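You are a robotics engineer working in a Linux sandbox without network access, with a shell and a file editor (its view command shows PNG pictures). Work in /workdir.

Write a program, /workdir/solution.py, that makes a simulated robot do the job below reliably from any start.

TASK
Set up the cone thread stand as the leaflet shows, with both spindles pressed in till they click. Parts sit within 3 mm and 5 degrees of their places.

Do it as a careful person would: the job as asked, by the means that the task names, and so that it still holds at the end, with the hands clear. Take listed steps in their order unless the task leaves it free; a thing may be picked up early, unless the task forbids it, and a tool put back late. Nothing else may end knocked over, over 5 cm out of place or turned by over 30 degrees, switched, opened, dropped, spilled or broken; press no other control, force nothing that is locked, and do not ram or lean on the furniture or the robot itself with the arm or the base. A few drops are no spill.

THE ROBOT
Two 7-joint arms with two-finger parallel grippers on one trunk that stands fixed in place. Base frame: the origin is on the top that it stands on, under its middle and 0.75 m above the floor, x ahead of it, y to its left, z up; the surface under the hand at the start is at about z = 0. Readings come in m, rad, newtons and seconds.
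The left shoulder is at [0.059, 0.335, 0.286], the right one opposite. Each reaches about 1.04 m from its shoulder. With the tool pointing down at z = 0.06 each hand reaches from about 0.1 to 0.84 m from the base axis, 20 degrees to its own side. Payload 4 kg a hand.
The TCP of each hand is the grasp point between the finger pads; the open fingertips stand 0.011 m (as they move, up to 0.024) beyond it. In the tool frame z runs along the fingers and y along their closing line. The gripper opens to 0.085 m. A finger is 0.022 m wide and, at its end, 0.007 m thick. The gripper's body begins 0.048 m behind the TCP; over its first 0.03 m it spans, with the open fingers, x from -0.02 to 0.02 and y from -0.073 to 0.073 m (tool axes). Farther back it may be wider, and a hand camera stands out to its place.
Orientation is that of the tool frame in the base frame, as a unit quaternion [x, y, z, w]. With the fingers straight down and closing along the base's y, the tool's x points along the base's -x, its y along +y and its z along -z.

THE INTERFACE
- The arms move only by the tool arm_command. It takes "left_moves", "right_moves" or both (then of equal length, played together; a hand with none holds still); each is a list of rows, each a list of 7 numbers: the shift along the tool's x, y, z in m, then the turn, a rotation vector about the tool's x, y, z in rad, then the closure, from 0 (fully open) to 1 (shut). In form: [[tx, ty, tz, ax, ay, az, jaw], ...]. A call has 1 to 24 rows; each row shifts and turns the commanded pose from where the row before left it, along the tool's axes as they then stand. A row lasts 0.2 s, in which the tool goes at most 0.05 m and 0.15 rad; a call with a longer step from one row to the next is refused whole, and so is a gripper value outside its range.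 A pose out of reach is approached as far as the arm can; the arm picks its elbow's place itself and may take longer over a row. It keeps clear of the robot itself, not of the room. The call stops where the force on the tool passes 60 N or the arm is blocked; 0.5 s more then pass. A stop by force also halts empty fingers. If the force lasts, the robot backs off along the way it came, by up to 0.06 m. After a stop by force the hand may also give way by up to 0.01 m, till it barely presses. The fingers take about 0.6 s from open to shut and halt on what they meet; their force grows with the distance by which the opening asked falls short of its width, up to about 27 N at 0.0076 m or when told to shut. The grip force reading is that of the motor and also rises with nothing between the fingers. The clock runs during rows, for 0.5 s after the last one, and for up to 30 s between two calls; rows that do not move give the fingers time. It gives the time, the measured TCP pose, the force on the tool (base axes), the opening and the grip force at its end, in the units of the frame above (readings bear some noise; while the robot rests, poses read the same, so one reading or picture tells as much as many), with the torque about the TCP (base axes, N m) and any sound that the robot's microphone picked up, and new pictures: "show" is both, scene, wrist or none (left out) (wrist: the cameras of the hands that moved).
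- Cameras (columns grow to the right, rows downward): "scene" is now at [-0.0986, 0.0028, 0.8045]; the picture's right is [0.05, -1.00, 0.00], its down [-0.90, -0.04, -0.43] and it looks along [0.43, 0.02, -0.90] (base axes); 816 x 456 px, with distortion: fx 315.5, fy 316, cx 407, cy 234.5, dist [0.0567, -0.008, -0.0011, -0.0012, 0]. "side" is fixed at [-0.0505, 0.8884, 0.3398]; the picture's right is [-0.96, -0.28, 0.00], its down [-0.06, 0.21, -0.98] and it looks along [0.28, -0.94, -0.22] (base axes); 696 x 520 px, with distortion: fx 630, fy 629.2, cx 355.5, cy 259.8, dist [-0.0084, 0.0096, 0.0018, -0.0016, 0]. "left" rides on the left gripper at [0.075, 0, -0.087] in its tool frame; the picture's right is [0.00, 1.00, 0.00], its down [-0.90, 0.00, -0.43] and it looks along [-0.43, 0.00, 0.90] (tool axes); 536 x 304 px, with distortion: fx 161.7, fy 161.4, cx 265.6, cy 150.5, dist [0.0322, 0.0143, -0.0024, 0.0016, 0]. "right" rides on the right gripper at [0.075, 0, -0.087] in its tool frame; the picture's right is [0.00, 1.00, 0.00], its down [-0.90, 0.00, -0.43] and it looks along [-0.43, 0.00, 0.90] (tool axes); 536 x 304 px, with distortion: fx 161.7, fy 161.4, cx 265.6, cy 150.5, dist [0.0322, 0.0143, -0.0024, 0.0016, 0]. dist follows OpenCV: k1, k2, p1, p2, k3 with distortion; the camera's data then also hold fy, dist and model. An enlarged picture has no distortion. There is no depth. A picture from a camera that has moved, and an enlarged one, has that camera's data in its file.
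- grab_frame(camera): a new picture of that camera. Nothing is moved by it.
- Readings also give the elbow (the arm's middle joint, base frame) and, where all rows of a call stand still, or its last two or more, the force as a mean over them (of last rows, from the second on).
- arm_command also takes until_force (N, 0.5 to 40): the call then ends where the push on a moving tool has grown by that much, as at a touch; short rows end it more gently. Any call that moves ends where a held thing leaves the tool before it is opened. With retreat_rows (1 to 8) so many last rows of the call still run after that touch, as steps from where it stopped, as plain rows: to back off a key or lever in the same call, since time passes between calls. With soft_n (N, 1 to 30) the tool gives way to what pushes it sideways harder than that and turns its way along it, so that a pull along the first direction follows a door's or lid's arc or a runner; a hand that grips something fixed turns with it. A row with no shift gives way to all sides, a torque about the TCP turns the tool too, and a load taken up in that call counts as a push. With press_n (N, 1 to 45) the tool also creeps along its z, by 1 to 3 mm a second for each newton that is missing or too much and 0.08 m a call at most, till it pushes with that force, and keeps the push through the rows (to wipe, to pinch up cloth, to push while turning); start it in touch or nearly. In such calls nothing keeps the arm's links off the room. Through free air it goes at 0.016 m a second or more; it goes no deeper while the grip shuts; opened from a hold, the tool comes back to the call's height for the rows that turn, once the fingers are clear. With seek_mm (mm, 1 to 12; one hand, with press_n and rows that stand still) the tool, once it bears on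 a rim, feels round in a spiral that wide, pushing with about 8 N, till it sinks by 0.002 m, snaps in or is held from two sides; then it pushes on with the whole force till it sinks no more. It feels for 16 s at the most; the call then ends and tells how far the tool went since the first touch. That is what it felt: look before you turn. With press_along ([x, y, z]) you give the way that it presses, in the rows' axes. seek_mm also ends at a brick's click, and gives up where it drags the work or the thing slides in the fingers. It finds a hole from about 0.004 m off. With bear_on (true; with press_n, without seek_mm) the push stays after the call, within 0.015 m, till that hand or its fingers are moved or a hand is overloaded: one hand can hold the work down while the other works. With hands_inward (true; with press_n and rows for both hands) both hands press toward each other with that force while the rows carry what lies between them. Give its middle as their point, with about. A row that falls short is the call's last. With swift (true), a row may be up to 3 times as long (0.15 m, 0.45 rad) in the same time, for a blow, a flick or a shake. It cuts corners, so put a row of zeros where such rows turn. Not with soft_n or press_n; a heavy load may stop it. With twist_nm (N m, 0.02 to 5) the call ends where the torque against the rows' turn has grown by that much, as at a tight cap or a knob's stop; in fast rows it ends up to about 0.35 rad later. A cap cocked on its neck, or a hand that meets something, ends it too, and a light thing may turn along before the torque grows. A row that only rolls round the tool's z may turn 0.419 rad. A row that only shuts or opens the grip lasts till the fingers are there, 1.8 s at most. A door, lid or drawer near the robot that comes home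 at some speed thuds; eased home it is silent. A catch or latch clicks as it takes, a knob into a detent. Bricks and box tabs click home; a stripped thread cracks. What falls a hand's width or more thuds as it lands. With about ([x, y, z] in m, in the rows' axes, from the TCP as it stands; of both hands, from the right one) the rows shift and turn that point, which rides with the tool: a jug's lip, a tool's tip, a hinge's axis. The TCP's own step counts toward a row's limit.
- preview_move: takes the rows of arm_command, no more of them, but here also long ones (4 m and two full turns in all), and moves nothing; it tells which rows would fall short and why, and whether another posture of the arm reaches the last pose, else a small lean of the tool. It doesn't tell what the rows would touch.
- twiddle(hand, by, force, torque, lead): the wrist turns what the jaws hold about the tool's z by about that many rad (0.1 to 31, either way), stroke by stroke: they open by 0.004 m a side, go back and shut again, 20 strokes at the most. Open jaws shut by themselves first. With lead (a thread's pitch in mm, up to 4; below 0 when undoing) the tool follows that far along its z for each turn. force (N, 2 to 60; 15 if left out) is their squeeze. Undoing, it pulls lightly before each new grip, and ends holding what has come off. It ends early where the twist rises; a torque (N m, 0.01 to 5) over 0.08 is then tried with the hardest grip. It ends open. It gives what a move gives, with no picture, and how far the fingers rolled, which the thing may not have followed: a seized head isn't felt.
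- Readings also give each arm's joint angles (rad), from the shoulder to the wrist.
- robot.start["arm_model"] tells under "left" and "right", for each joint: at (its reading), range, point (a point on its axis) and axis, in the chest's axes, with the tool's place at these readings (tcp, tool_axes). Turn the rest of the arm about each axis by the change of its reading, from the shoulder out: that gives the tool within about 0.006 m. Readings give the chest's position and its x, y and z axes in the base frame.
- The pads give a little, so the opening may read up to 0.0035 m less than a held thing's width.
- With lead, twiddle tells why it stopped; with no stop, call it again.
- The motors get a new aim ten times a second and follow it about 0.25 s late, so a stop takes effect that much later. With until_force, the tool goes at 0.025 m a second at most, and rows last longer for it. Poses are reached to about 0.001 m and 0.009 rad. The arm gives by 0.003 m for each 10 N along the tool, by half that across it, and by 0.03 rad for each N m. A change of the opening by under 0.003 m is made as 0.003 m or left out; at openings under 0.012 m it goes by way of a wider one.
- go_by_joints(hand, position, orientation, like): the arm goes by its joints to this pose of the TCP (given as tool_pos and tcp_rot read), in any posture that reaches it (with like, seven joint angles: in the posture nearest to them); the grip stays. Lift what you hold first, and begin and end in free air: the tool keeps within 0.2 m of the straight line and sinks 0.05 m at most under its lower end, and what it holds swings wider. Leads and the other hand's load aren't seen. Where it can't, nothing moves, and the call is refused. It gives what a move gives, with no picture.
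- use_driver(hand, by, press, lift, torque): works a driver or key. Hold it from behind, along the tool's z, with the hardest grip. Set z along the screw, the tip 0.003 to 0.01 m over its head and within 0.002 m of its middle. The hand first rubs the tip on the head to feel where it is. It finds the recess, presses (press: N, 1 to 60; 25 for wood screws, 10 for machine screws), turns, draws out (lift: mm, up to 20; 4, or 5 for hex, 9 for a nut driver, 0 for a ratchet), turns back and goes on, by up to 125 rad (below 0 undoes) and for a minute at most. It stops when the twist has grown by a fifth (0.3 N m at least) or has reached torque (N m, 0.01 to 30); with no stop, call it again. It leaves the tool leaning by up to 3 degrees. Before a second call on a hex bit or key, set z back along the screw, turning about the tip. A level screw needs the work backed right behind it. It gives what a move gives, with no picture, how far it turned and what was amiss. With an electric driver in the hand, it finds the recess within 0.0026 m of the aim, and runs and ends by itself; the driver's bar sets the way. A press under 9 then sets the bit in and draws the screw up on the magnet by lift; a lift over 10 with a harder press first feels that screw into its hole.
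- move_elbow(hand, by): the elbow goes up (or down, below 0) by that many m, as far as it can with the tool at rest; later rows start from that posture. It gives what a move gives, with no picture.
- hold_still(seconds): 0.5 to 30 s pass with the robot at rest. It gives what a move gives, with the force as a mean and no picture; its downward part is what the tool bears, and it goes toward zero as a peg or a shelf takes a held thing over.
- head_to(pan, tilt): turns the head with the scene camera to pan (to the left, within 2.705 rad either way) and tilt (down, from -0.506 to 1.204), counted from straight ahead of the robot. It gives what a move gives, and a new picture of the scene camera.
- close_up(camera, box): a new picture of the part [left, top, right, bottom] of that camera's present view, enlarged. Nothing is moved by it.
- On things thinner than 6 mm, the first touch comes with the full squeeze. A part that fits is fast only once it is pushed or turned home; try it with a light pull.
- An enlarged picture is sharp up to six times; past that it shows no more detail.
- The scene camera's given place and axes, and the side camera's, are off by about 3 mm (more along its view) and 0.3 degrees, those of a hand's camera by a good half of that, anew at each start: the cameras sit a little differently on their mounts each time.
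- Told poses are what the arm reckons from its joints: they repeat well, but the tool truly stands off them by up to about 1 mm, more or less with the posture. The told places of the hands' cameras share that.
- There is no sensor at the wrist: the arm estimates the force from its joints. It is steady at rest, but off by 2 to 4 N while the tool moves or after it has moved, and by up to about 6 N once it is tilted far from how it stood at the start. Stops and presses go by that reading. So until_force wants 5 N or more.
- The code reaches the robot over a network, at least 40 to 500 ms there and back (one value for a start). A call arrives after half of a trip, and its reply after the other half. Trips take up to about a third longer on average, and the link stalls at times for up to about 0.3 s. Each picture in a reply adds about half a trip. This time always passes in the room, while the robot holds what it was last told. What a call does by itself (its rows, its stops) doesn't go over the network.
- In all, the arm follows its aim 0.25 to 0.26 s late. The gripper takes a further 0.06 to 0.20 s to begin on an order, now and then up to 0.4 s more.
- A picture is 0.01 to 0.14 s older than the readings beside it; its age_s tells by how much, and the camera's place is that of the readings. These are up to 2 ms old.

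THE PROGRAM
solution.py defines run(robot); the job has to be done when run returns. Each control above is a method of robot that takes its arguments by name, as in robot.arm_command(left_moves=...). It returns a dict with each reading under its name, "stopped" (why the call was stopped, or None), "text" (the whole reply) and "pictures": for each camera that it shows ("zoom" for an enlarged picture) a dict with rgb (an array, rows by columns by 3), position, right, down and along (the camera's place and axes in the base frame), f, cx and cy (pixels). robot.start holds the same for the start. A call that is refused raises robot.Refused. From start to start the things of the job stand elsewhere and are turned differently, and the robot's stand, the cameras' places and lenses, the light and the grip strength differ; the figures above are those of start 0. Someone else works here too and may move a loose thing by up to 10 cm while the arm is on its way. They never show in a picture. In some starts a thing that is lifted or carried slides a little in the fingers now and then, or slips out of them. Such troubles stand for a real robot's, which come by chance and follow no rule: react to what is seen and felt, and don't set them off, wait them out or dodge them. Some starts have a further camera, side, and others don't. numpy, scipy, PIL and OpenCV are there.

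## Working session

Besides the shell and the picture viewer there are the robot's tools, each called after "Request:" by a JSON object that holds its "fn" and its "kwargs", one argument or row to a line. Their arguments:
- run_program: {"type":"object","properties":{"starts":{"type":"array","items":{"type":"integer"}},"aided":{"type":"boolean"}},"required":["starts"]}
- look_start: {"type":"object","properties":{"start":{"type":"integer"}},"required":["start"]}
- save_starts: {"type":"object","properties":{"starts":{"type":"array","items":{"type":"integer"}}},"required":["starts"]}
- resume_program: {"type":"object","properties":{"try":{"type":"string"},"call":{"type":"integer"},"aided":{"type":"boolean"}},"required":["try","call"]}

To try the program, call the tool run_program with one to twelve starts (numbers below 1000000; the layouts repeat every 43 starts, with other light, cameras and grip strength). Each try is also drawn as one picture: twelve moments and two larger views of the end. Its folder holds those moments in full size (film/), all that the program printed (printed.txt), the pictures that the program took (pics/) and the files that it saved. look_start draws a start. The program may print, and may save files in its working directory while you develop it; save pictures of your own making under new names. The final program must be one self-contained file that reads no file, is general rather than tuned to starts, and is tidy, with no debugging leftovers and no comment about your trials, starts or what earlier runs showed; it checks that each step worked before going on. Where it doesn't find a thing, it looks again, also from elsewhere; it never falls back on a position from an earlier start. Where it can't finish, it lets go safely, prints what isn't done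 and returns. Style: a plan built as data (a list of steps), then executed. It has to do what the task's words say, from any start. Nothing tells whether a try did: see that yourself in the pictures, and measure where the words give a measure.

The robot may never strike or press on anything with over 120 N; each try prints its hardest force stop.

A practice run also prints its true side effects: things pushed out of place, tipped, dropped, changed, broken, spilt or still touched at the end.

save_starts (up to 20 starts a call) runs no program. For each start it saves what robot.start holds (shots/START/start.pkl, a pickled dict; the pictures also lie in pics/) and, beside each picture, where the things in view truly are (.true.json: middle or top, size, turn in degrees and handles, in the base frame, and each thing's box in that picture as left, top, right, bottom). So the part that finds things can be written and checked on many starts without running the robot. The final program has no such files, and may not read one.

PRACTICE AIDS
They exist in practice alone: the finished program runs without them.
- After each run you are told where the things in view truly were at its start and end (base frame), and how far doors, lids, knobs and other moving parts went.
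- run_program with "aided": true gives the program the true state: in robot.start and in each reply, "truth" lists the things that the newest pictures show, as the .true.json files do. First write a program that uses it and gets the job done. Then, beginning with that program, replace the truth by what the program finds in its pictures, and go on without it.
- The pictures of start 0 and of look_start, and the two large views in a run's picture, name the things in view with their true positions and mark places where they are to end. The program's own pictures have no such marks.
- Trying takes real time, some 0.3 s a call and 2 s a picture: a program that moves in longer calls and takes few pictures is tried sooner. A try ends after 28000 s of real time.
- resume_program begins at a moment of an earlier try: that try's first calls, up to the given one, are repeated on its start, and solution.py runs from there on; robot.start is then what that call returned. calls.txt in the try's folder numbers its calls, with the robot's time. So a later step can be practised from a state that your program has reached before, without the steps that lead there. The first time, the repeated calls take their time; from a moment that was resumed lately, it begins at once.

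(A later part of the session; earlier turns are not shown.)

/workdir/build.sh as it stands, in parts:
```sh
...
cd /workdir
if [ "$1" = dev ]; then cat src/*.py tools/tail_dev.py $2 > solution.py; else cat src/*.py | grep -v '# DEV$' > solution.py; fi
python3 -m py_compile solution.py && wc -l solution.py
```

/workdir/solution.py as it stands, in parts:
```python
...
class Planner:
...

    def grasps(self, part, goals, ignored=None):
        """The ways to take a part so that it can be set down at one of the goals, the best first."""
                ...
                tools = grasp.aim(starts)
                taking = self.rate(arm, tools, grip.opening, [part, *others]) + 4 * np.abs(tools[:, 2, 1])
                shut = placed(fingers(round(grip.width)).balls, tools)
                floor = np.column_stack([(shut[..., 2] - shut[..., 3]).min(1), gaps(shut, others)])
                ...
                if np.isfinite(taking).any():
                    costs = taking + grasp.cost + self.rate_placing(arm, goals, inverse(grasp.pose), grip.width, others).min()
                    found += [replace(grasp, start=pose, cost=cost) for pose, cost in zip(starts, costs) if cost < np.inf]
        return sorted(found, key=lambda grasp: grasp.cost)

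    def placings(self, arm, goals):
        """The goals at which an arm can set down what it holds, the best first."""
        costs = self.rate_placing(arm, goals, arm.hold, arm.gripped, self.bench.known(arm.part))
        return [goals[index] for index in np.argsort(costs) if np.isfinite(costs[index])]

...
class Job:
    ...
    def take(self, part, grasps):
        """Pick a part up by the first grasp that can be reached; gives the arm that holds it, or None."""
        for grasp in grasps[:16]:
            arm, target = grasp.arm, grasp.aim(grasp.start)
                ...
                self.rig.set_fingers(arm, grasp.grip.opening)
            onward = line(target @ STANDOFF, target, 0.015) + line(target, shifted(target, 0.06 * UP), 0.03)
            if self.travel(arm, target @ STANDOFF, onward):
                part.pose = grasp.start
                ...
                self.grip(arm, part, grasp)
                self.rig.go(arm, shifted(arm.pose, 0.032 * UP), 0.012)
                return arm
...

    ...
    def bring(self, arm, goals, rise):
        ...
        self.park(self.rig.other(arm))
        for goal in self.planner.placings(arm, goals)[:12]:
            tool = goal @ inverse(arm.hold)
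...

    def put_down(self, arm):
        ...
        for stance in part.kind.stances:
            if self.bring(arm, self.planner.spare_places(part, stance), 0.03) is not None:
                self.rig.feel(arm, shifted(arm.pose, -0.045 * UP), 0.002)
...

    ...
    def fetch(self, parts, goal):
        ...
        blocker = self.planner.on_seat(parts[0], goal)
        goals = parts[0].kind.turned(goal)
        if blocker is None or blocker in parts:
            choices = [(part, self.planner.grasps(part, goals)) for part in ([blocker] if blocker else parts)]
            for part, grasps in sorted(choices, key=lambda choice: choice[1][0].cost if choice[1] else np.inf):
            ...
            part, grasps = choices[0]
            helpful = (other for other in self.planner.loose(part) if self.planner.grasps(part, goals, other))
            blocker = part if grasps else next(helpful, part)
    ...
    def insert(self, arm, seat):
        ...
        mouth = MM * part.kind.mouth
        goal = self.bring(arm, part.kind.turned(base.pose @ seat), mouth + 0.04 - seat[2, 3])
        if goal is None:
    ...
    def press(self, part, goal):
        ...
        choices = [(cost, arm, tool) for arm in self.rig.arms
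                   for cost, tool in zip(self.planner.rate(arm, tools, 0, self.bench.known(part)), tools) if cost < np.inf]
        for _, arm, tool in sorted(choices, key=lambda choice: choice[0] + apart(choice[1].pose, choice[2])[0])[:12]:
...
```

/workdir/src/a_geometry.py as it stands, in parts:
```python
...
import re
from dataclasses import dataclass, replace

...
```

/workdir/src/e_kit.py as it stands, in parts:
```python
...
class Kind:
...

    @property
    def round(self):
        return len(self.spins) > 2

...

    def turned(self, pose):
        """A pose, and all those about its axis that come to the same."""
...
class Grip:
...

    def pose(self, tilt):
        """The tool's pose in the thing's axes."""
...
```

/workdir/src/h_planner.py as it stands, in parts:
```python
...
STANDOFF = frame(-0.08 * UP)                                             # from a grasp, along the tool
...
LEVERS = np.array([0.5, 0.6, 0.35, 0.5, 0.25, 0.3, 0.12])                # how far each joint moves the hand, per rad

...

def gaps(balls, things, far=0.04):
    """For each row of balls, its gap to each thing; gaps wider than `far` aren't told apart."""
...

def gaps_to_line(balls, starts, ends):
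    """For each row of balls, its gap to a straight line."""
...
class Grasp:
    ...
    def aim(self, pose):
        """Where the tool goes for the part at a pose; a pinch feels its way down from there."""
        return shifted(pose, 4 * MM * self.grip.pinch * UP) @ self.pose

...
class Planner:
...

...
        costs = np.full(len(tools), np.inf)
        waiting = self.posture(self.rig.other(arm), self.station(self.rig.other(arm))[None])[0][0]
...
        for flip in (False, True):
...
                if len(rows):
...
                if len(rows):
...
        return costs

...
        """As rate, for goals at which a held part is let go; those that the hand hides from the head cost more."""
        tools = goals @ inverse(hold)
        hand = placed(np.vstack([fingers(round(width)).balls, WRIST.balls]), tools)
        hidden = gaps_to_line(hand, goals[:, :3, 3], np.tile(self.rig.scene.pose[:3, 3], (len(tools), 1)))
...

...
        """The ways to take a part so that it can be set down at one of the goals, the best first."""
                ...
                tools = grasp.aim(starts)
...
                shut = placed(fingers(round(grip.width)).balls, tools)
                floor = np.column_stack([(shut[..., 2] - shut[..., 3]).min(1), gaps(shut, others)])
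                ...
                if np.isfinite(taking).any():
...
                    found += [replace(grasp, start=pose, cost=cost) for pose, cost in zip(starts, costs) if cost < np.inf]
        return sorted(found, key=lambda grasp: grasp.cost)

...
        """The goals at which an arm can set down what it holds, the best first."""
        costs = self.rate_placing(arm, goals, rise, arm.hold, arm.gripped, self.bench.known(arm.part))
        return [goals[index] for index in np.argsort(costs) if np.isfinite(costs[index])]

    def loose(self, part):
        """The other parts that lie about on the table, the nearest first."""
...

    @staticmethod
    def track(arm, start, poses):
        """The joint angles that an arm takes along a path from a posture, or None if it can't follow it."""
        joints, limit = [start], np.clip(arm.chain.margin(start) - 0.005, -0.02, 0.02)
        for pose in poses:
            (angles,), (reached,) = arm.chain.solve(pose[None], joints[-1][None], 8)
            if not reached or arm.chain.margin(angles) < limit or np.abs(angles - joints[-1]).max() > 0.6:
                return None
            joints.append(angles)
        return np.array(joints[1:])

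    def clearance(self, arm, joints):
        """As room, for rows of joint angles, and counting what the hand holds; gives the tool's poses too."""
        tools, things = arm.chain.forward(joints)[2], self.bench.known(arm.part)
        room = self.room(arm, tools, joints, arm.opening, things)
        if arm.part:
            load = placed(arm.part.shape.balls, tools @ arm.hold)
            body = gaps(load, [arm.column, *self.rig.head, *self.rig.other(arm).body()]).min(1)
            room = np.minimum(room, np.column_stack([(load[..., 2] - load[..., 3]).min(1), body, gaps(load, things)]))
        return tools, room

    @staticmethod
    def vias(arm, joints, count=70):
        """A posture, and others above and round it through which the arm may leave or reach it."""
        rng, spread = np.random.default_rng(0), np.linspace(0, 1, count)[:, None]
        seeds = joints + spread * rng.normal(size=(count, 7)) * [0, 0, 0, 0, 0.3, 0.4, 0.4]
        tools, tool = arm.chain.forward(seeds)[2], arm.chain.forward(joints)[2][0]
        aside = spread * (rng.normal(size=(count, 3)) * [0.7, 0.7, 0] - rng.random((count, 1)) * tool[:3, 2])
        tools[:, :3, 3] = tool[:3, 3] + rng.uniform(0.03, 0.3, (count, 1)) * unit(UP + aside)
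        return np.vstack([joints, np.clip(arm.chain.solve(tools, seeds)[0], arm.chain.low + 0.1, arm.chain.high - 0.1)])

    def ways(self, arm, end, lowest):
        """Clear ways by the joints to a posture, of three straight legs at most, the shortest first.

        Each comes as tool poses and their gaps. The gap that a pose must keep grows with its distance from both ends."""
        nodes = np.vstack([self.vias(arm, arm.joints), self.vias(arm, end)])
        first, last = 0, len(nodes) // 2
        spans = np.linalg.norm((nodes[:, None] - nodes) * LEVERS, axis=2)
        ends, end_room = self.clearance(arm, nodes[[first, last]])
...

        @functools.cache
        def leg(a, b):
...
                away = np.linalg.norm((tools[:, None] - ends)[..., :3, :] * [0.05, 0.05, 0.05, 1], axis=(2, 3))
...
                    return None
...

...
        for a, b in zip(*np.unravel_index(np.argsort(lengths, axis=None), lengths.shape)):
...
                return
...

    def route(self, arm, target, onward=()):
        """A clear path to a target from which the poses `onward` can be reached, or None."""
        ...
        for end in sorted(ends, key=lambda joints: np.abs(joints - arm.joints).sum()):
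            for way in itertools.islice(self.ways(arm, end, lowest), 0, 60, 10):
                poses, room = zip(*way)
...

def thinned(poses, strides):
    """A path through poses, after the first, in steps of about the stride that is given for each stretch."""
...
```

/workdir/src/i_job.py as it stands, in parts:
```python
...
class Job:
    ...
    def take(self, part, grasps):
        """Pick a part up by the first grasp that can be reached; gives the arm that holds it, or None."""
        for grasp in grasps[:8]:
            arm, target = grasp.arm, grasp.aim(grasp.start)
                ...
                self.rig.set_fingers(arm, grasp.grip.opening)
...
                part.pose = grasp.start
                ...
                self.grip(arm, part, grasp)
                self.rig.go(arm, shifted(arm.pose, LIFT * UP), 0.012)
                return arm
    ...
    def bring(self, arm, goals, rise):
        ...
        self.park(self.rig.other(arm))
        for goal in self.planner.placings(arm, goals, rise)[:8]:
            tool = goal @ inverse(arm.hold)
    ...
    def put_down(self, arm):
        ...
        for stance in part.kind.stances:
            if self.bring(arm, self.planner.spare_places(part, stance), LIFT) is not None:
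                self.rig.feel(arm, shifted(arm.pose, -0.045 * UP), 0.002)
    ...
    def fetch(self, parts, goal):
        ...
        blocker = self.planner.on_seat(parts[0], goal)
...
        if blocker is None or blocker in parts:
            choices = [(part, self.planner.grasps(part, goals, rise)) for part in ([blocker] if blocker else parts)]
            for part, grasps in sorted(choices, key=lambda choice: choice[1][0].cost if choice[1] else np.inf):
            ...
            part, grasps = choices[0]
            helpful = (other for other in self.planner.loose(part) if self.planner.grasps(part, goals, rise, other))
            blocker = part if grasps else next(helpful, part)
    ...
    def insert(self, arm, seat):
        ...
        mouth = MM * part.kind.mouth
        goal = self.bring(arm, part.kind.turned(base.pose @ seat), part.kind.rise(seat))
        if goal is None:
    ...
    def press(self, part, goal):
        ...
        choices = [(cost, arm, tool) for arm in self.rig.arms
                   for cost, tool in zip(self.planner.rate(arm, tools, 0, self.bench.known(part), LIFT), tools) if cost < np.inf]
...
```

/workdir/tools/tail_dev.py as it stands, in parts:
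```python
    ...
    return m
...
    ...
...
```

```bash
cd /workdir && python3 - <<'EOF'
def sub(path, old, new):
    s=open(path).read(); assert s.count(old)==1,(path,old,s.count(old)); open(path,'w').write(s.replace(old,new))
p='src/h_planner.py'
s=open(p).read()
a=s.index('    def rate(self'); b=s.index('    def grasps(self')
s=s[:a]+'''    def rate(self, arm, tools, opening, things, rise, part=None):
        """What each tool pose costs in awkwardness and tightness; infinite where the hand can't get to it,
        back off from it or rise from it. The `part` is in the way too, but for the rise."""
        costs = np.full(len(tools), np.inf)
        waiting = self.posture(self.rig.other(arm), self.station(self.rig.other(arm))[None])[0][0]
        every = things + [part] * bool(part)
        stages = [(tools, every), (tools @ frame(STANDOFF[:3, 3] / 2), every), (tools @ STANDOFF, every),
                  (shifted(tools, rise / 2 * UP), things), (shifted(tools, rise * UP), things)]
        for flip in (False, True):
            rows = np.flatnonzero(tools[:, 2, 2] < 0.15)
            seeds, cost = arm.chain.postures(tools, np.zeros(len(tools)), np.full(len(tools), flip)), np.zeros(len(tools))
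            for poses, obstacles in stages:
                if len(rows):
                    joints, reached = arm.chain.solve(poses[rows], seeds[rows])
                    keep = reached & (arm.chain.margin(joints) > 0.05)
                    rows, joints = rows[keep], joints[keep]
                if len(rows):
                    room = self.room(arm, poses[rows], joints, opening, obstacles, waiting)
                    cost[rows] = np.maximum(cost[rows], 2 * (np.clip(1 - room[:, 1:] / 0.025, 0, 1) ** 2).sum(1)
                                            + 5 * np.maximum(0.4 - arm.chain.margin(joints), 0))
                    seeds[rows] = joints if poses is tools else seeds[rows]
                    rows = rows[room.min(1) > 0.5 * MM]
            cost += (2 * flip + 1 + tools[:, 2, 2] + 5 * np.maximum(0.5 - np.abs(seeds[:, 5]), 0)
                     + 0.12 * np.abs(seeds - arm.joints).max(1) + 0.3 * np.abs(seeds[:, 4]))
            costs[rows] = np.minimum(costs[rows], cost[rows])
        return costs

    def rate_placing(self, arm, goals, rise, hold, width, things):
        """As rate, for goals at which a held part is let go; those that the hand hides from the head cost more."""
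        tools = goals @ inverse(hold)
        hand = placed(np.vstack([fingers(round(width)).balls, WRIST.balls]), tools)
        hidden = gaps_to_line(hand, goals[:, :3, 3], np.tile(self.rig.scene.pose[:3, 3], (len(tools), 1)))
        return self.rate(arm, tools, width + RELEASE, things, rise) + np.clip(1 - hidden / 0.02, 0, 1)

'''+s[b:]
open(p,'w').write(s)
sub(p,'def grasps(self, part, goals, ignored=None):','def grasps(self, part, goals, rise=LIFT, ignored=None):')
sub(p,'''                taking = self.rate(arm, tools, grip.opening, [part, *others]) + 4 * np.abs(tools[:, 2, 1])
''','''                taking = self.rate(arm, tools, grip.opening, others, LIFT, part) + 4 * np.abs(tools[:, 2, 1])
''')
sub(p,'''                    costs = taking + grasp.cost + self.rate_placing(arm, goals, inverse(grasp.pose), grip.width, others).min()
''','''                    placing = self.rate_placing(arm, goals, rise, inverse(grasp.pose), grip.width, others)
                    costs = grasp.cost + taking + placing.min(initial=np.inf)
''')
sub(p,'''    def placings(self, arm, goals):''','''    def placings(self, arm, goals, rise):''')
sub(p,'self.rate_placing(arm, goals, arm.hold,','self.rate_placing(arm, goals, rise, arm.hold,')
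sub(p,'''LEVERS =''','''LIFT = 0.032                                                             # that frees a part from a rack
LEVERS =''')
s=open(p).read()
a=s.index('        nodes = np.vstack([self.vias(arm, arm.joints)'); b=s.index('    def route(self')
s=s[:a]+'''        nodes = np.vstack([self.vias(arm, arm.joints), self.vias(arm, end)])
        first, last = 0, len(nodes) // 2
        spans = np.linalg.norm((nodes[:, None] - nodes) * LEVERS, axis=2)
        ends, end_room = self.clearance(arm, nodes[[first, last]])
        slope = np.array([0.7, 0.04] + [0.12] * (end_room.shape[1] - 2))
        ample = np.array([lowest, 0.012] + [0.022] * (end_room.shape[1] - 2))
        least = np.minimum(end_room - MM, 0)
        least[:, 0] = end_room[:, 0] - 8 * MM

        @functools.cache
        def leg(a, b):
            joints = np.linspace(nodes[a], nodes[b], 2 + int(np.abs(nodes[a] - nodes[b]) @ LEVERS / 0.035))
            poses, widths = [], []
            for stretch in np.array_split(joints, len(joints) // 12 + 1):
                tools, room = self.clearance(arm, stretch)
                away = np.linalg.norm((tools[:, None] - ends)[..., :3, :] * [0.05, 0.05, 0.05, 1], axis=(2, 3))
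                if (room < np.minimum((least + slope * away[..., None]).min(1), ample)).any():
                    return None
                poses += list(tools)
                widths += list(room[:, 1:].min(1))
            return list(zip(poses, widths))

        lengths = spans[first, :last, None] + spans[:last, last:] + spans[last, last:]
        for a, b in zip(*np.unravel_index(np.argsort(lengths, axis=None), lengths.shape)):
            if leg.cache_info().currsize > 330:
                return
            if leg(first, a) and leg(last + b, last) and leg(a, last + b):
                yield leg(first, a) + leg(a, last + b) + leg(last + b, last)

'''+s[b:]
s=s.replace("itertools.islice(self.ways(arm, end, lowest), 0, 200, 25)","itertools.islice(self.ways(arm, end, lowest), 0, 60, 10)")
open(p,'w').write(s)
j='src/i_job.py'
sub(j,'''            onward = line(target @ STANDOFF, target, 0.015) + line(target, shifted(target, 0.06 * UP), 0.03)
            if self.travel(arm, target @ STANDOFF, onward):''','''            if self.travel(arm, target @ STANDOFF, line(target @ STANDOFF, target, 0.015)):''')
sub(j,'shifted(arm.pose, 0.032 * UP), 0.012)','shifted(arm.pose, LIFT * UP), 0.012)')
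sub(j,'self.planner.placings(arm, goals)[:12]','self.planner.placings(arm, goals, rise)[:8]')
sub(j,'self.planner.spare_places(part, stance), 0.03)','self.planner.spare_places(part, stance), LIFT)')
sub(j,'''        goals = parts[0].kind.turned(goal)
''','''        goals, rise = parts[0].kind.turned(goal), parts[0].kind.rise(goal)
''')
sub(j,'self.planner.grasps(part, goals)) for','self.planner.grasps(part, goals, rise)) for')
sub(j,'self.planner.grasps(part, goals, other))','self.planner.grasps(part, goals, rise, other))')
sub(j,'mouth + 0.04 - seat[2, 3])','part.kind.rise(seat))')
sub(j,'self.planner.rate(arm, tools, 0, self.bench.known(part))','self.planner.rate(arm, tools, 0, self.bench.known(part), LIFT)')
sub(j,'grasps[:16]','grasps[:8]')
sub('src/e_kit.py','''    def turned(self, pose):''','''    def rise(self, seat):
        """From how far over its seat it is lowered."""
        return MM * self.mouth + 0.035 - seat[2, 3]

    def turned(self, pose):''')
sub('tools/why.py','def grasps(self,part,goals,ignored=None):\n    g=_g(self,part,goals,ignored)','def grasps(self,part,goals,rise=LIFT,ignored=None):\n    g=_g(self,part,goals,rise,ignored)')
sub('tools/why.py','[round(x.cost,1) for x in g[:3]]','[(x.arm.name[0],round(float(x.cost),1)) for x in g[:3]]')
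sub('tools/why.py','0,200,25','0,60,10')
# dump the surveyed poses for the offline harness
sub('tools/tail_dev.py','import sys\n','''_survey = Job.survey
def _survey2(self):
    _survey(self)
    _LOG["survey"] = [(p.name, p.known, p.pose.copy()) for p in self.bench.parts]
    trace("surveyed; missing:", [p.name for p in self.bench.parts if not p.known])
    _LOG["bench"] = None
Job.survey = _survey2
_grip = Job.grip
def _grip2(self, arm, part, grasp):
    trace("  grasp", arm.name, part.name, "tilt %d" % (lean_of(grasp.pose @ DOWN) / DEG), "pinch" * grasp.grip.pinch, "cost %.1f" % grasp.cost)
    _grip(self, arm, part, grasp)
Job.grip = _grip2
import sys
''')
EOF
export OMP_NUM_THREADS=1 OPENBLAS_NUM_THREADS=1; time python3 tools/kin.py plain 0 2 16 30 36 42 | cut -c1-330
```

```text
2/0 plain cpu 83 rows 594 gap 6.5 base@attempt.insert.lower.go | no way to carry the red cone to its place
16/0 plain cpu 131 rows 821 gap 6.5 base@attempt.insert.lower.go | the blue cone had to be moved first; no way to carry the red cone to its place; the blue cone had to be moved first
30/0 plain cpu 134 rows 652 gap 5.7 red cone@attempt.insert.lower.go | no way to move the blue cone; no way to carry the blue cone to its place
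42/0 plain cpu 36 rows 661 gap 3.4 self@take.close_in.feel.go | the blue cone had to be moved first
ok 6 of 6
real	4m0.603s
user	7m35.625s
sys	0m0.285s
```

```bash
cd /workdir && export OMP_NUM_THREADS=1 OPENBLAS_NUM_THREADS=1; (MAX=5 python3 tools/why.py plain 2 > /tmp/a.txt & MAX=6 python3 tools/why.py plain 30 >/tmp/b.txt; wait); cat /tmp/a.txt /tmp/b.txt | tr -s ' ' | cut -c1-230; cat > /tmp/prof.py <<'EOF'
exec(open('/workdir/tools/kin.py').read().split("if __name__")[0])
import cProfile,pstats
cProfile.run("trial(1,'plain')",'/tmp/p.out');pstats.Stats('/tmp/p.out').sort_stats('cumtime').print_stats(18)
EOF
python3 /tmp/prof.py | tail -24 | cut -c1-150
```

```text
 bring r [0.23 0.07 0.18] [-0.7 -0. -0.7] 11.4s ok ways0 ok ways0
 bring r [0.23 0.07 0.18] [-0.7 0.1 -0.7] 11.2s ok ways0 ok ways0
 bring r [0.23 0.07 0.18] [-0.6 0.3 -0.7] 11.7s ok ways0 ok ways0
 bring r [0.23 0.07 0.18] [-0.5 0.5 -0.7] 12.1s ok ways0 ok ways0
 bring r [0.23 0.07 0.18] [-0.7 -0.2 -0.7] 11.5s ok ways0 ok ways0
2/0 plain cpu 102 rows 594 gap 6.5 base@attempt.insert.lower.go | no way to carry the red cone to its place
 grasps red cone [ 0.213 -0.204 0.038] [0.9 0.05 0.44] 24 None -> 5 [('r', 6.7), ('r', 6.7), ('r', 7.5)]
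 take r [ 0.21 -0.46 0.12] [-0.5 0.5 -0.7] 3.1s ok ways0 t1/7[-0.7 0.7 0. 1.9 3.1 -1.3 3.1]
 take r [ 0.22 -0.45 0.12] [-0.6 0.4 -0.7] 3.3s ok ways0 t1/7[-0.6 0.7 0. 1.9 -3.1 -1.3 -3.1]
 take r [ 0.2 -0.47 0.12] [-0.4 0.6 -0.7] 3.1s ok ways0 t1/7[-0.9 0.7 0. 2. 3. -1.3 3.1]
 take r [ 0.21 -0.44 0.14] [-0.4 0.3 -0.9] 3.4s ok ways0 t1/7[-0.6 0.4 0. 2.2 -3.1 -1.1 -3.1]
 take r [ 0.2 -0.45 0.14] [-0.4 0.4 -0.9] 3.4s ok ways0 t1/7[-0.7 0.4 0. 2.2 3.1 -1.1 3.1]
 take r [ 0.19 -0.48 0.12] [-0.2 0.7 -0.7] 3.2s ok ways0 t3/7[-1.1 0.7 0. 2. 3. -1.2 3. ]
30/0 plain cpu 123 rows 495 gap 5.7 red cone@attempt.insert.lower.go | no way to move the blue cone; no way to carry the blue cone to its place; FAIL*2
   Ordered by: cumulative time
   List reduced from 482 to 18 due to restriction <18>

   ncalls  tottime  percall  cumtime  percall filename:lineno(function)
        1    0.000    0.000  123.182  123.182 {built-in method builtins.exec}
        1    0.000    0.000  123.182  123.182 <string>:1(<module>)
        1    0.000    0.000  123.182  123.182 <string>:28(trial)
        1    0.000    0.000  123.169  123.169 /workdir/src/i_job.py:337(run)
        7    0.000    0.000  122.567   17.510 /workdir/src/i_job.py:314(do)
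        8    0.001    0.000  122.567   15.321 /workdir/src/i_job.py:290(attempt)
       29    0.000    0.000   78.443    2.705 /workdir/src/i_job.py:40(travel)
        8    0.000    0.000   77.838    9.730 /workdir/src/i_job.py:201(insert)
        9    0.000    0.000   77.086    8.565 /workdir/src/i_job.py:153(bring)
       29    0.006    0.000   76.868    2.651 /workdir/src/h_planner.py:242(route)
    52231   15.295    0.000   75.299    0.001 /workdir/src/h_planner.py:22(gaps)
       60    0.076    0.001   75.097    1.252 /workdir/src/h_planner.py:209(ways)
     6240    0.225    0.000   74.059    0.012 /workdir/src/h_planner.py:222(leg)
     7304    0.137    0.000   73.583    0.010 /workdir/src/h_planner.py:189(clearance)
    12486    0.357    0.000   65.420    0.005 /workdir/src/h_planner.py:78(room)
        8    0.000    0.000   44.726    5.591 /workdir/src/i_job.py:181(fetch)
       10    0.017    0.002   41.944    4.194 /workdir/src/h_planner.py:123(grasps)
      592    0.221    0.000   41.579    0.070 /workdir/src/h_planner.py:89(rate)
```

```bash
cd /workdir && python3 - <<'EOF'
def sub(path, old, new):
    s=open(path).read(); assert s.count(old)==1,(path,old,s.count(old)); open(path,'w').write(s.replace(old,new))
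p='src/h_planner.py'
s=open(p).read()
a=s.index('def gaps(balls'); b=s.index('def gaps_to_line')
s=s[:a]+'''def gaps(balls, things, far=0.03):
    """For each row of balls, its gap to each thing; gaps wider than `far` aren't told apart."""
    table = np.full((len(balls), len(things)), far)
    lows, highs = balls[..., :3] - balls[..., 3:] - far, balls[..., :3] + balls[..., 3:] + far
    lowest, highest = lows.min(1), highs.max(1)
    for index, thing in enumerate(things):
        corners = carry(thing.pose, np.concatenate(thing.shape.hulls))
        low, high = corners.min(0), corners.max(0)
        rows = np.flatnonzero(((lowest < high) & (highest > low)).all(1))
        row, ball = np.nonzero(((lows[rows] < high) & (highs[rows] > low)).all(2))
        if len(row):
            near = balls[rows[row], ball]
            np.minimum.at(table[:, index], rows[row], thing.distance(near[:, :3]) - near[:, 3])
    return table


'''+s[b:]
a=s.index('    def rate_placing'); b=s.index('    def loose(self')
s=s[:a]+'''    def rate_placing(self, arm, goals, rise, grips, width, things):
        """As rate, for tool poses in a part's axes (rows) and goals at which it is let go (columns).
        Those that the hand hides from the head cost more."""
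        tools = (goals @ grips[:, None]).reshape(-1, 4, 4)
        hand = placed(np.vstack([fingers(round(width)).balls, WRIST.balls]), tools)
        hidden = gaps_to_line(hand, np.tile(goals[:, :3, 3], (len(grips), 1)), self.rig.scene.pose[None, :3, 3])
        costs = self.rate(arm, tools, width + RELEASE, things, rise) + np.clip(1 - hidden / 0.02, 0, 1)
        return costs.reshape(len(grips), -1)

    def grasps(self, part, goals, rise=LIFT, ignored=None):
        """The ways to take a part so that it can be set down at one of the goals, the best first."""
        others = self.bench.known(part, ignored)
        start = part.pose
        if part.kind.round and lean_of(start) > 5 * DEG:
            start = start @ spun(np.arctan2(-start[2, 1], -start[2, 0]))
        starts = part.kind.turned(start)
        if part.kind.reversible:
            starts = np.concatenate([starts, starts @ frame(2 * MM * part.kind.centre * UP) @ DOWN])
        found = []
        for arm, grip in itertools.product(self.rig.arms, part.kind.grips):
            poses = np.array([grip.pose(tilt) for tilt in grip.tilts])
            tools = (shifted(starts, grip.poise) @ poses[:, None]).reshape(-1, 4, 4)
            costs = self.rate(arm, tools, grip.opening, others, LIFT, part) + 4 * np.abs(tools[:, 2, 1])
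            shut = placed(fingers(round(grip.width)).balls, tools)
            costs[np.column_stack([(shut[..., 2] - shut[..., 3]).min(1), gaps(shut, others)]).min(1) < 0.5 * MM] = np.inf
            costs = costs.reshape(len(poses), -1) + grip.cost + 1.5 * (arm.side * start[1, 3] < -0.1)
            rows = np.isfinite(costs).any(1)
            if rows.any() and len(goals):
                costs[rows] += self.rate_placing(arm, goals, rise, poses[rows], grip.width, others).min(1)[:, None]
                found += [Grasp(arm, grip, starts[column], poses[row], costs[row, column])
                          for row, column in np.argwhere(np.isfinite(costs))]
        return sorted(found, key=lambda grasp: grasp.cost)

    def placings(self, arm, goals, rise):
        """The goals at which an arm can set down what it holds, the best first."""
        if not len(goals):
            return []
        costs = self.rate_placing(arm, goals, rise, inverse(arm.hold)[None], arm.gripped, self.bench.known(arm.part))[0]
        return [goals[index] for index in np.argsort(costs) if np.isfinite(costs[index])]

'''+s[b:]
s=s.replace("return shifted(pose, 4 * MM * self.grip.pinch * UP) @ self.pose","return shifted(pose, self.grip.poise) @ self.pose")
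s=s.replace('''        """Where the tool goes for the part at a pose; a pinch feels its way down from there."""
''','''        """Where the tool goes for the part at a pose."""
''')
s=s.replace('''        stages = [(tools, every), (tools @ frame(STANDOFF[:3, 3] / 2), every), (tools @ STANDOFF, every),
                  (shifted(tools, rise / 2 * UP), things), (shifted(tools, rise * UP), things)]
''','''        stages = [(tools, every), (tools @ STANDOFF, every)]
        stages += [(shifted(tools, height * UP), things) for height in np.arange(rise, 0.01, -0.04)]
''')
a=s.index('    @staticmethod\n    def vias'); b=s.index('def thinned')
s=s[:a]+'''    @staticmethod
    def vias(arm, joints, count=50):
        """A posture, and others above and round it through which the arm may leave or reach it."""
        rng, spread = np.random.default_rng(0), np.linspace(0, 1, count)[:, None]
        seeds = joints + spread * rng.normal(size=(count, 7)) * [0, 0, 0, 0, 0.25, 0.3, 0.3]
        tools, tool = arm.chain.forward(seeds)[2], arm.chain.forward(joints)[2][0]
        backward = rng.random((count, 1))
        ways = (1 - backward) * UP - backward * tool[:3, 2] + spread * rng.normal(size=(count, 3)) * [0.9, 0.9, 0]
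        tools[:, :3, 3] = tool[:3, 3] + rng.uniform(0.03, 0.28, (count, 1)) * unit(ways)
        return np.vstack([joints, np.clip(arm.chain.solve(tools, seeds)[0], arm.chain.low + 0.1, arm.chain.high - 0.1)])

    def ways(self, arm, end, lowest):
        """Clear ways by the joints to a posture, of three straight legs, the best first; as tool poses and their gaps.

        The gap that a pose should keep grows with its distance from both ends; a way costs more the less it keeps."""
        ends, end_room = self.clearance(arm, np.array([arm.joints, end]))
        slope, ample, price = np.array([(0.7, lowest, 5), (0.05, 0.015, 20)] + [(0.15, 0.025, 30)] * (len(end_room.T) - 2)).T
        least = np.minimum(end_room - MM, 0)

        def tightness(starts, stops, count):
            tools, room = self.clearance(arm, np.linspace(starts, stops, count).reshape(-1, 7))
            away = np.linalg.norm((tools[:, None] - ends)[..., :3, :] * [0.05, 0.05, 0.05, 1], axis=(2, 3))
            wanted = np.minimum((least + slope * away[..., None]).min(1), ample)
            costs = np.where(room < np.minimum(wanted, 0.25 * wanted), np.inf, price * np.maximum(wanted - room, 0))
            return costs.max(1).reshape(count, -1).max(0)

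        outs, ins = self.vias(arm, arm.joints), self.vias(arm, end)
        leaving, arriving = (tightness(vias[0], vias, 10) + np.linalg.norm((vias - vias[0]) * LEVERS, axis=1)
                             for vias in (outs, ins))
        costs = leaving[:, None] + np.linalg.norm((outs[:, None] - ins) * LEVERS, axis=2) + arriving
        checked = np.zeros(costs.shape, bool)
        while checked.sum() < 60 and np.isfinite(costs.min()):
            a, b = np.unravel_index(costs.argmin(), costs.shape)
            if checked[a, b]:
                joints = np.vstack([joint_line(*pair) for pair in itertools.pairwise([outs[0], outs[a], ins[b], end])])
                tools, room = self.clearance(arm, joints)
                yield tools, room[:, 1:].min(1)
            extra = 1 if checked[a, b] else tightness(outs[a], ins[b], len(joint_line(outs[a], ins[b])))[0]
            for alike in (costs[a], costs[:, b]):
                alike += 0.25 * min(extra, 0.4)
            costs[a, b], checked[a, b] = np.inf if checked[a, b] else costs[a, b] + extra, True

    def route(self, arm, target, onward=()):
        """A clear path to a target from which the poses `onward` can be reached, or None."""
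        lowest = 0.1 if self.bench.leaflet.known else 0.29
        ends = [joints[0] for joints, reached in (self.posture(arm, target[None], flip) for flip in (False, True))
                if reached[0] and self.passable(arm, joints[0], [target], onward)]
        for end in sorted(ends, key=lambda joints: np.abs(joints - arm.joints).sum()):
            for tools, room in itertools.islice(self.ways(arm, end, lowest), 6):
                path = thinned([arm.pose, *tools[1:-1], target], np.clip(room[1:], 0.012, 0.03 if arm.part else 0.04))
                if self.passable(arm, arm.joints, path, onward) and self.rig.reaches(arm, [*path, *onward]):
                    return path
        return None

    def passable(self, arm, start, path, onward):
        """Whether the arm can follow a path from a posture without touching anything, and go on from there;
        only then may what it holds meet other things."""
        joints = self.track(arm, start, [*path, *onward])
        if joints is None:
            return False
        room = self.clearance(arm, np.vstack([start, joints[:len(path)]]))[1]
        bare = self.room(arm, np.array([*path, *onward]), joints, arm.opening, self.bench.known(arm.part))
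        return (room > np.minimum(room[0] - MM, 0)).all() and bare[len(path) - 1:].min() > 0


def joint_line(start, stop):
    return np.linspace(start, stop, 2 + int(np.abs(stop - start) @ LEVERS / 0.03))


'''+s[b:]
open(p,'w').write(s)
sub('src/e_kit.py','''    def pose(self, tilt):''','''    @property
    def poise(self):
        """How far over its place the hand stops; a pinch feels its way down from there."""
        return 4 * MM * self.pinch * UP

    def pose(self, tilt):''')
sub('src/a_geometry.py','from dataclasses import dataclass, replace','from dataclasses import dataclass')
sub('tools/why.py','''ws=list(itertools.islice(self.ways(arm,j[0],.1),0,60,10))''','ws=list(itertools.islice(self.ways(arm,j[0],.1),6))')
sub('tools/why.py','poses,room=zip(*way);','poses,room=way;')
EOF
python3 --version; export OMP_NUM_THREADS=1 OPENBLAS_NUM_THREADS=1; python3 /tmp/prof.py | tail -20 | cut -c1-150; (MAX=5 python3 tools/why.py plain 2 > /tmp/a.txt & MAX=6 python3 tools/why.py plain 30 >/tmp/b.txt; wait); cat /tmp/a.txt /tmp/b.txt | tr -s ' ' | cut -c1-230
```

```text
Python 3.13.15
        1    0.000    0.000   13.975   13.975 {built-in method builtins.exec}
        1    0.000    0.000   13.975   13.975 <string>:1(<module>)
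        1    0.000    0.000   13.975   13.975 <string>:28(trial)
        1    0.000    0.000   13.961   13.961 /workdir/src/i_job.py:337(run)
        7    0.000    0.000   13.235    1.891 /workdir/src/i_job.py:314(do)
        7    0.001    0.000   13.234    1.891 /workdir/src/i_job.py:290(attempt)
        7    0.001    0.000   10.048    1.435 /workdir/src/i_job.py:181(fetch)
       97    0.040    0.000    7.770    0.080 /workdir/src/h_planner.py:93(rate)
        9    0.009    0.001    7.760    0.862 /workdir/src/h_planner.py:129(grasps)
     1485    0.068    0.000    7.482    0.005 /workdir/src/h_planner.py:82(room)
     4771    1.404    0.000    5.396    0.001 /workdir/src/h_planner.py:22(gaps)
    11279    1.769    0.000    5.046    0.000 /workdir/src/d_chain.py:17(forward)
     1975    0.560    0.000    4.922    0.002 /workdir/src/d_chain.py:35(solve)
       18    0.000    0.000    4.805    0.267 /workdir/src/i_job.py:40(travel)
       51    0.002    0.000    4.207    0.082 /workdir/src/h_planner.py:120(rate_placing)
       18    0.001    0.000    3.719    0.207 /workdir/src/h_planner.py:249(route)
        7    0.000    0.000    3.184    0.455 /workdir/src/i_job.py:201(insert)


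2/0 plain cpu 12 rows 658 gap 6.5 base@attempt.insert.lower.go | 
 grasps red cone [ 0.213 -0.204 0.038] [0.9 0.05 0.44] 24 None -> 5 [('r', 6.7), ('r', 6.7), ('r', 7.5)]
30/0 plain cpu 11 rows 655 gap 5.7 red cone@attempt.insert.lower.go | 
```

```bash
cd /workdir && ./build.sh dev
```

```text
1790 solution.py
```

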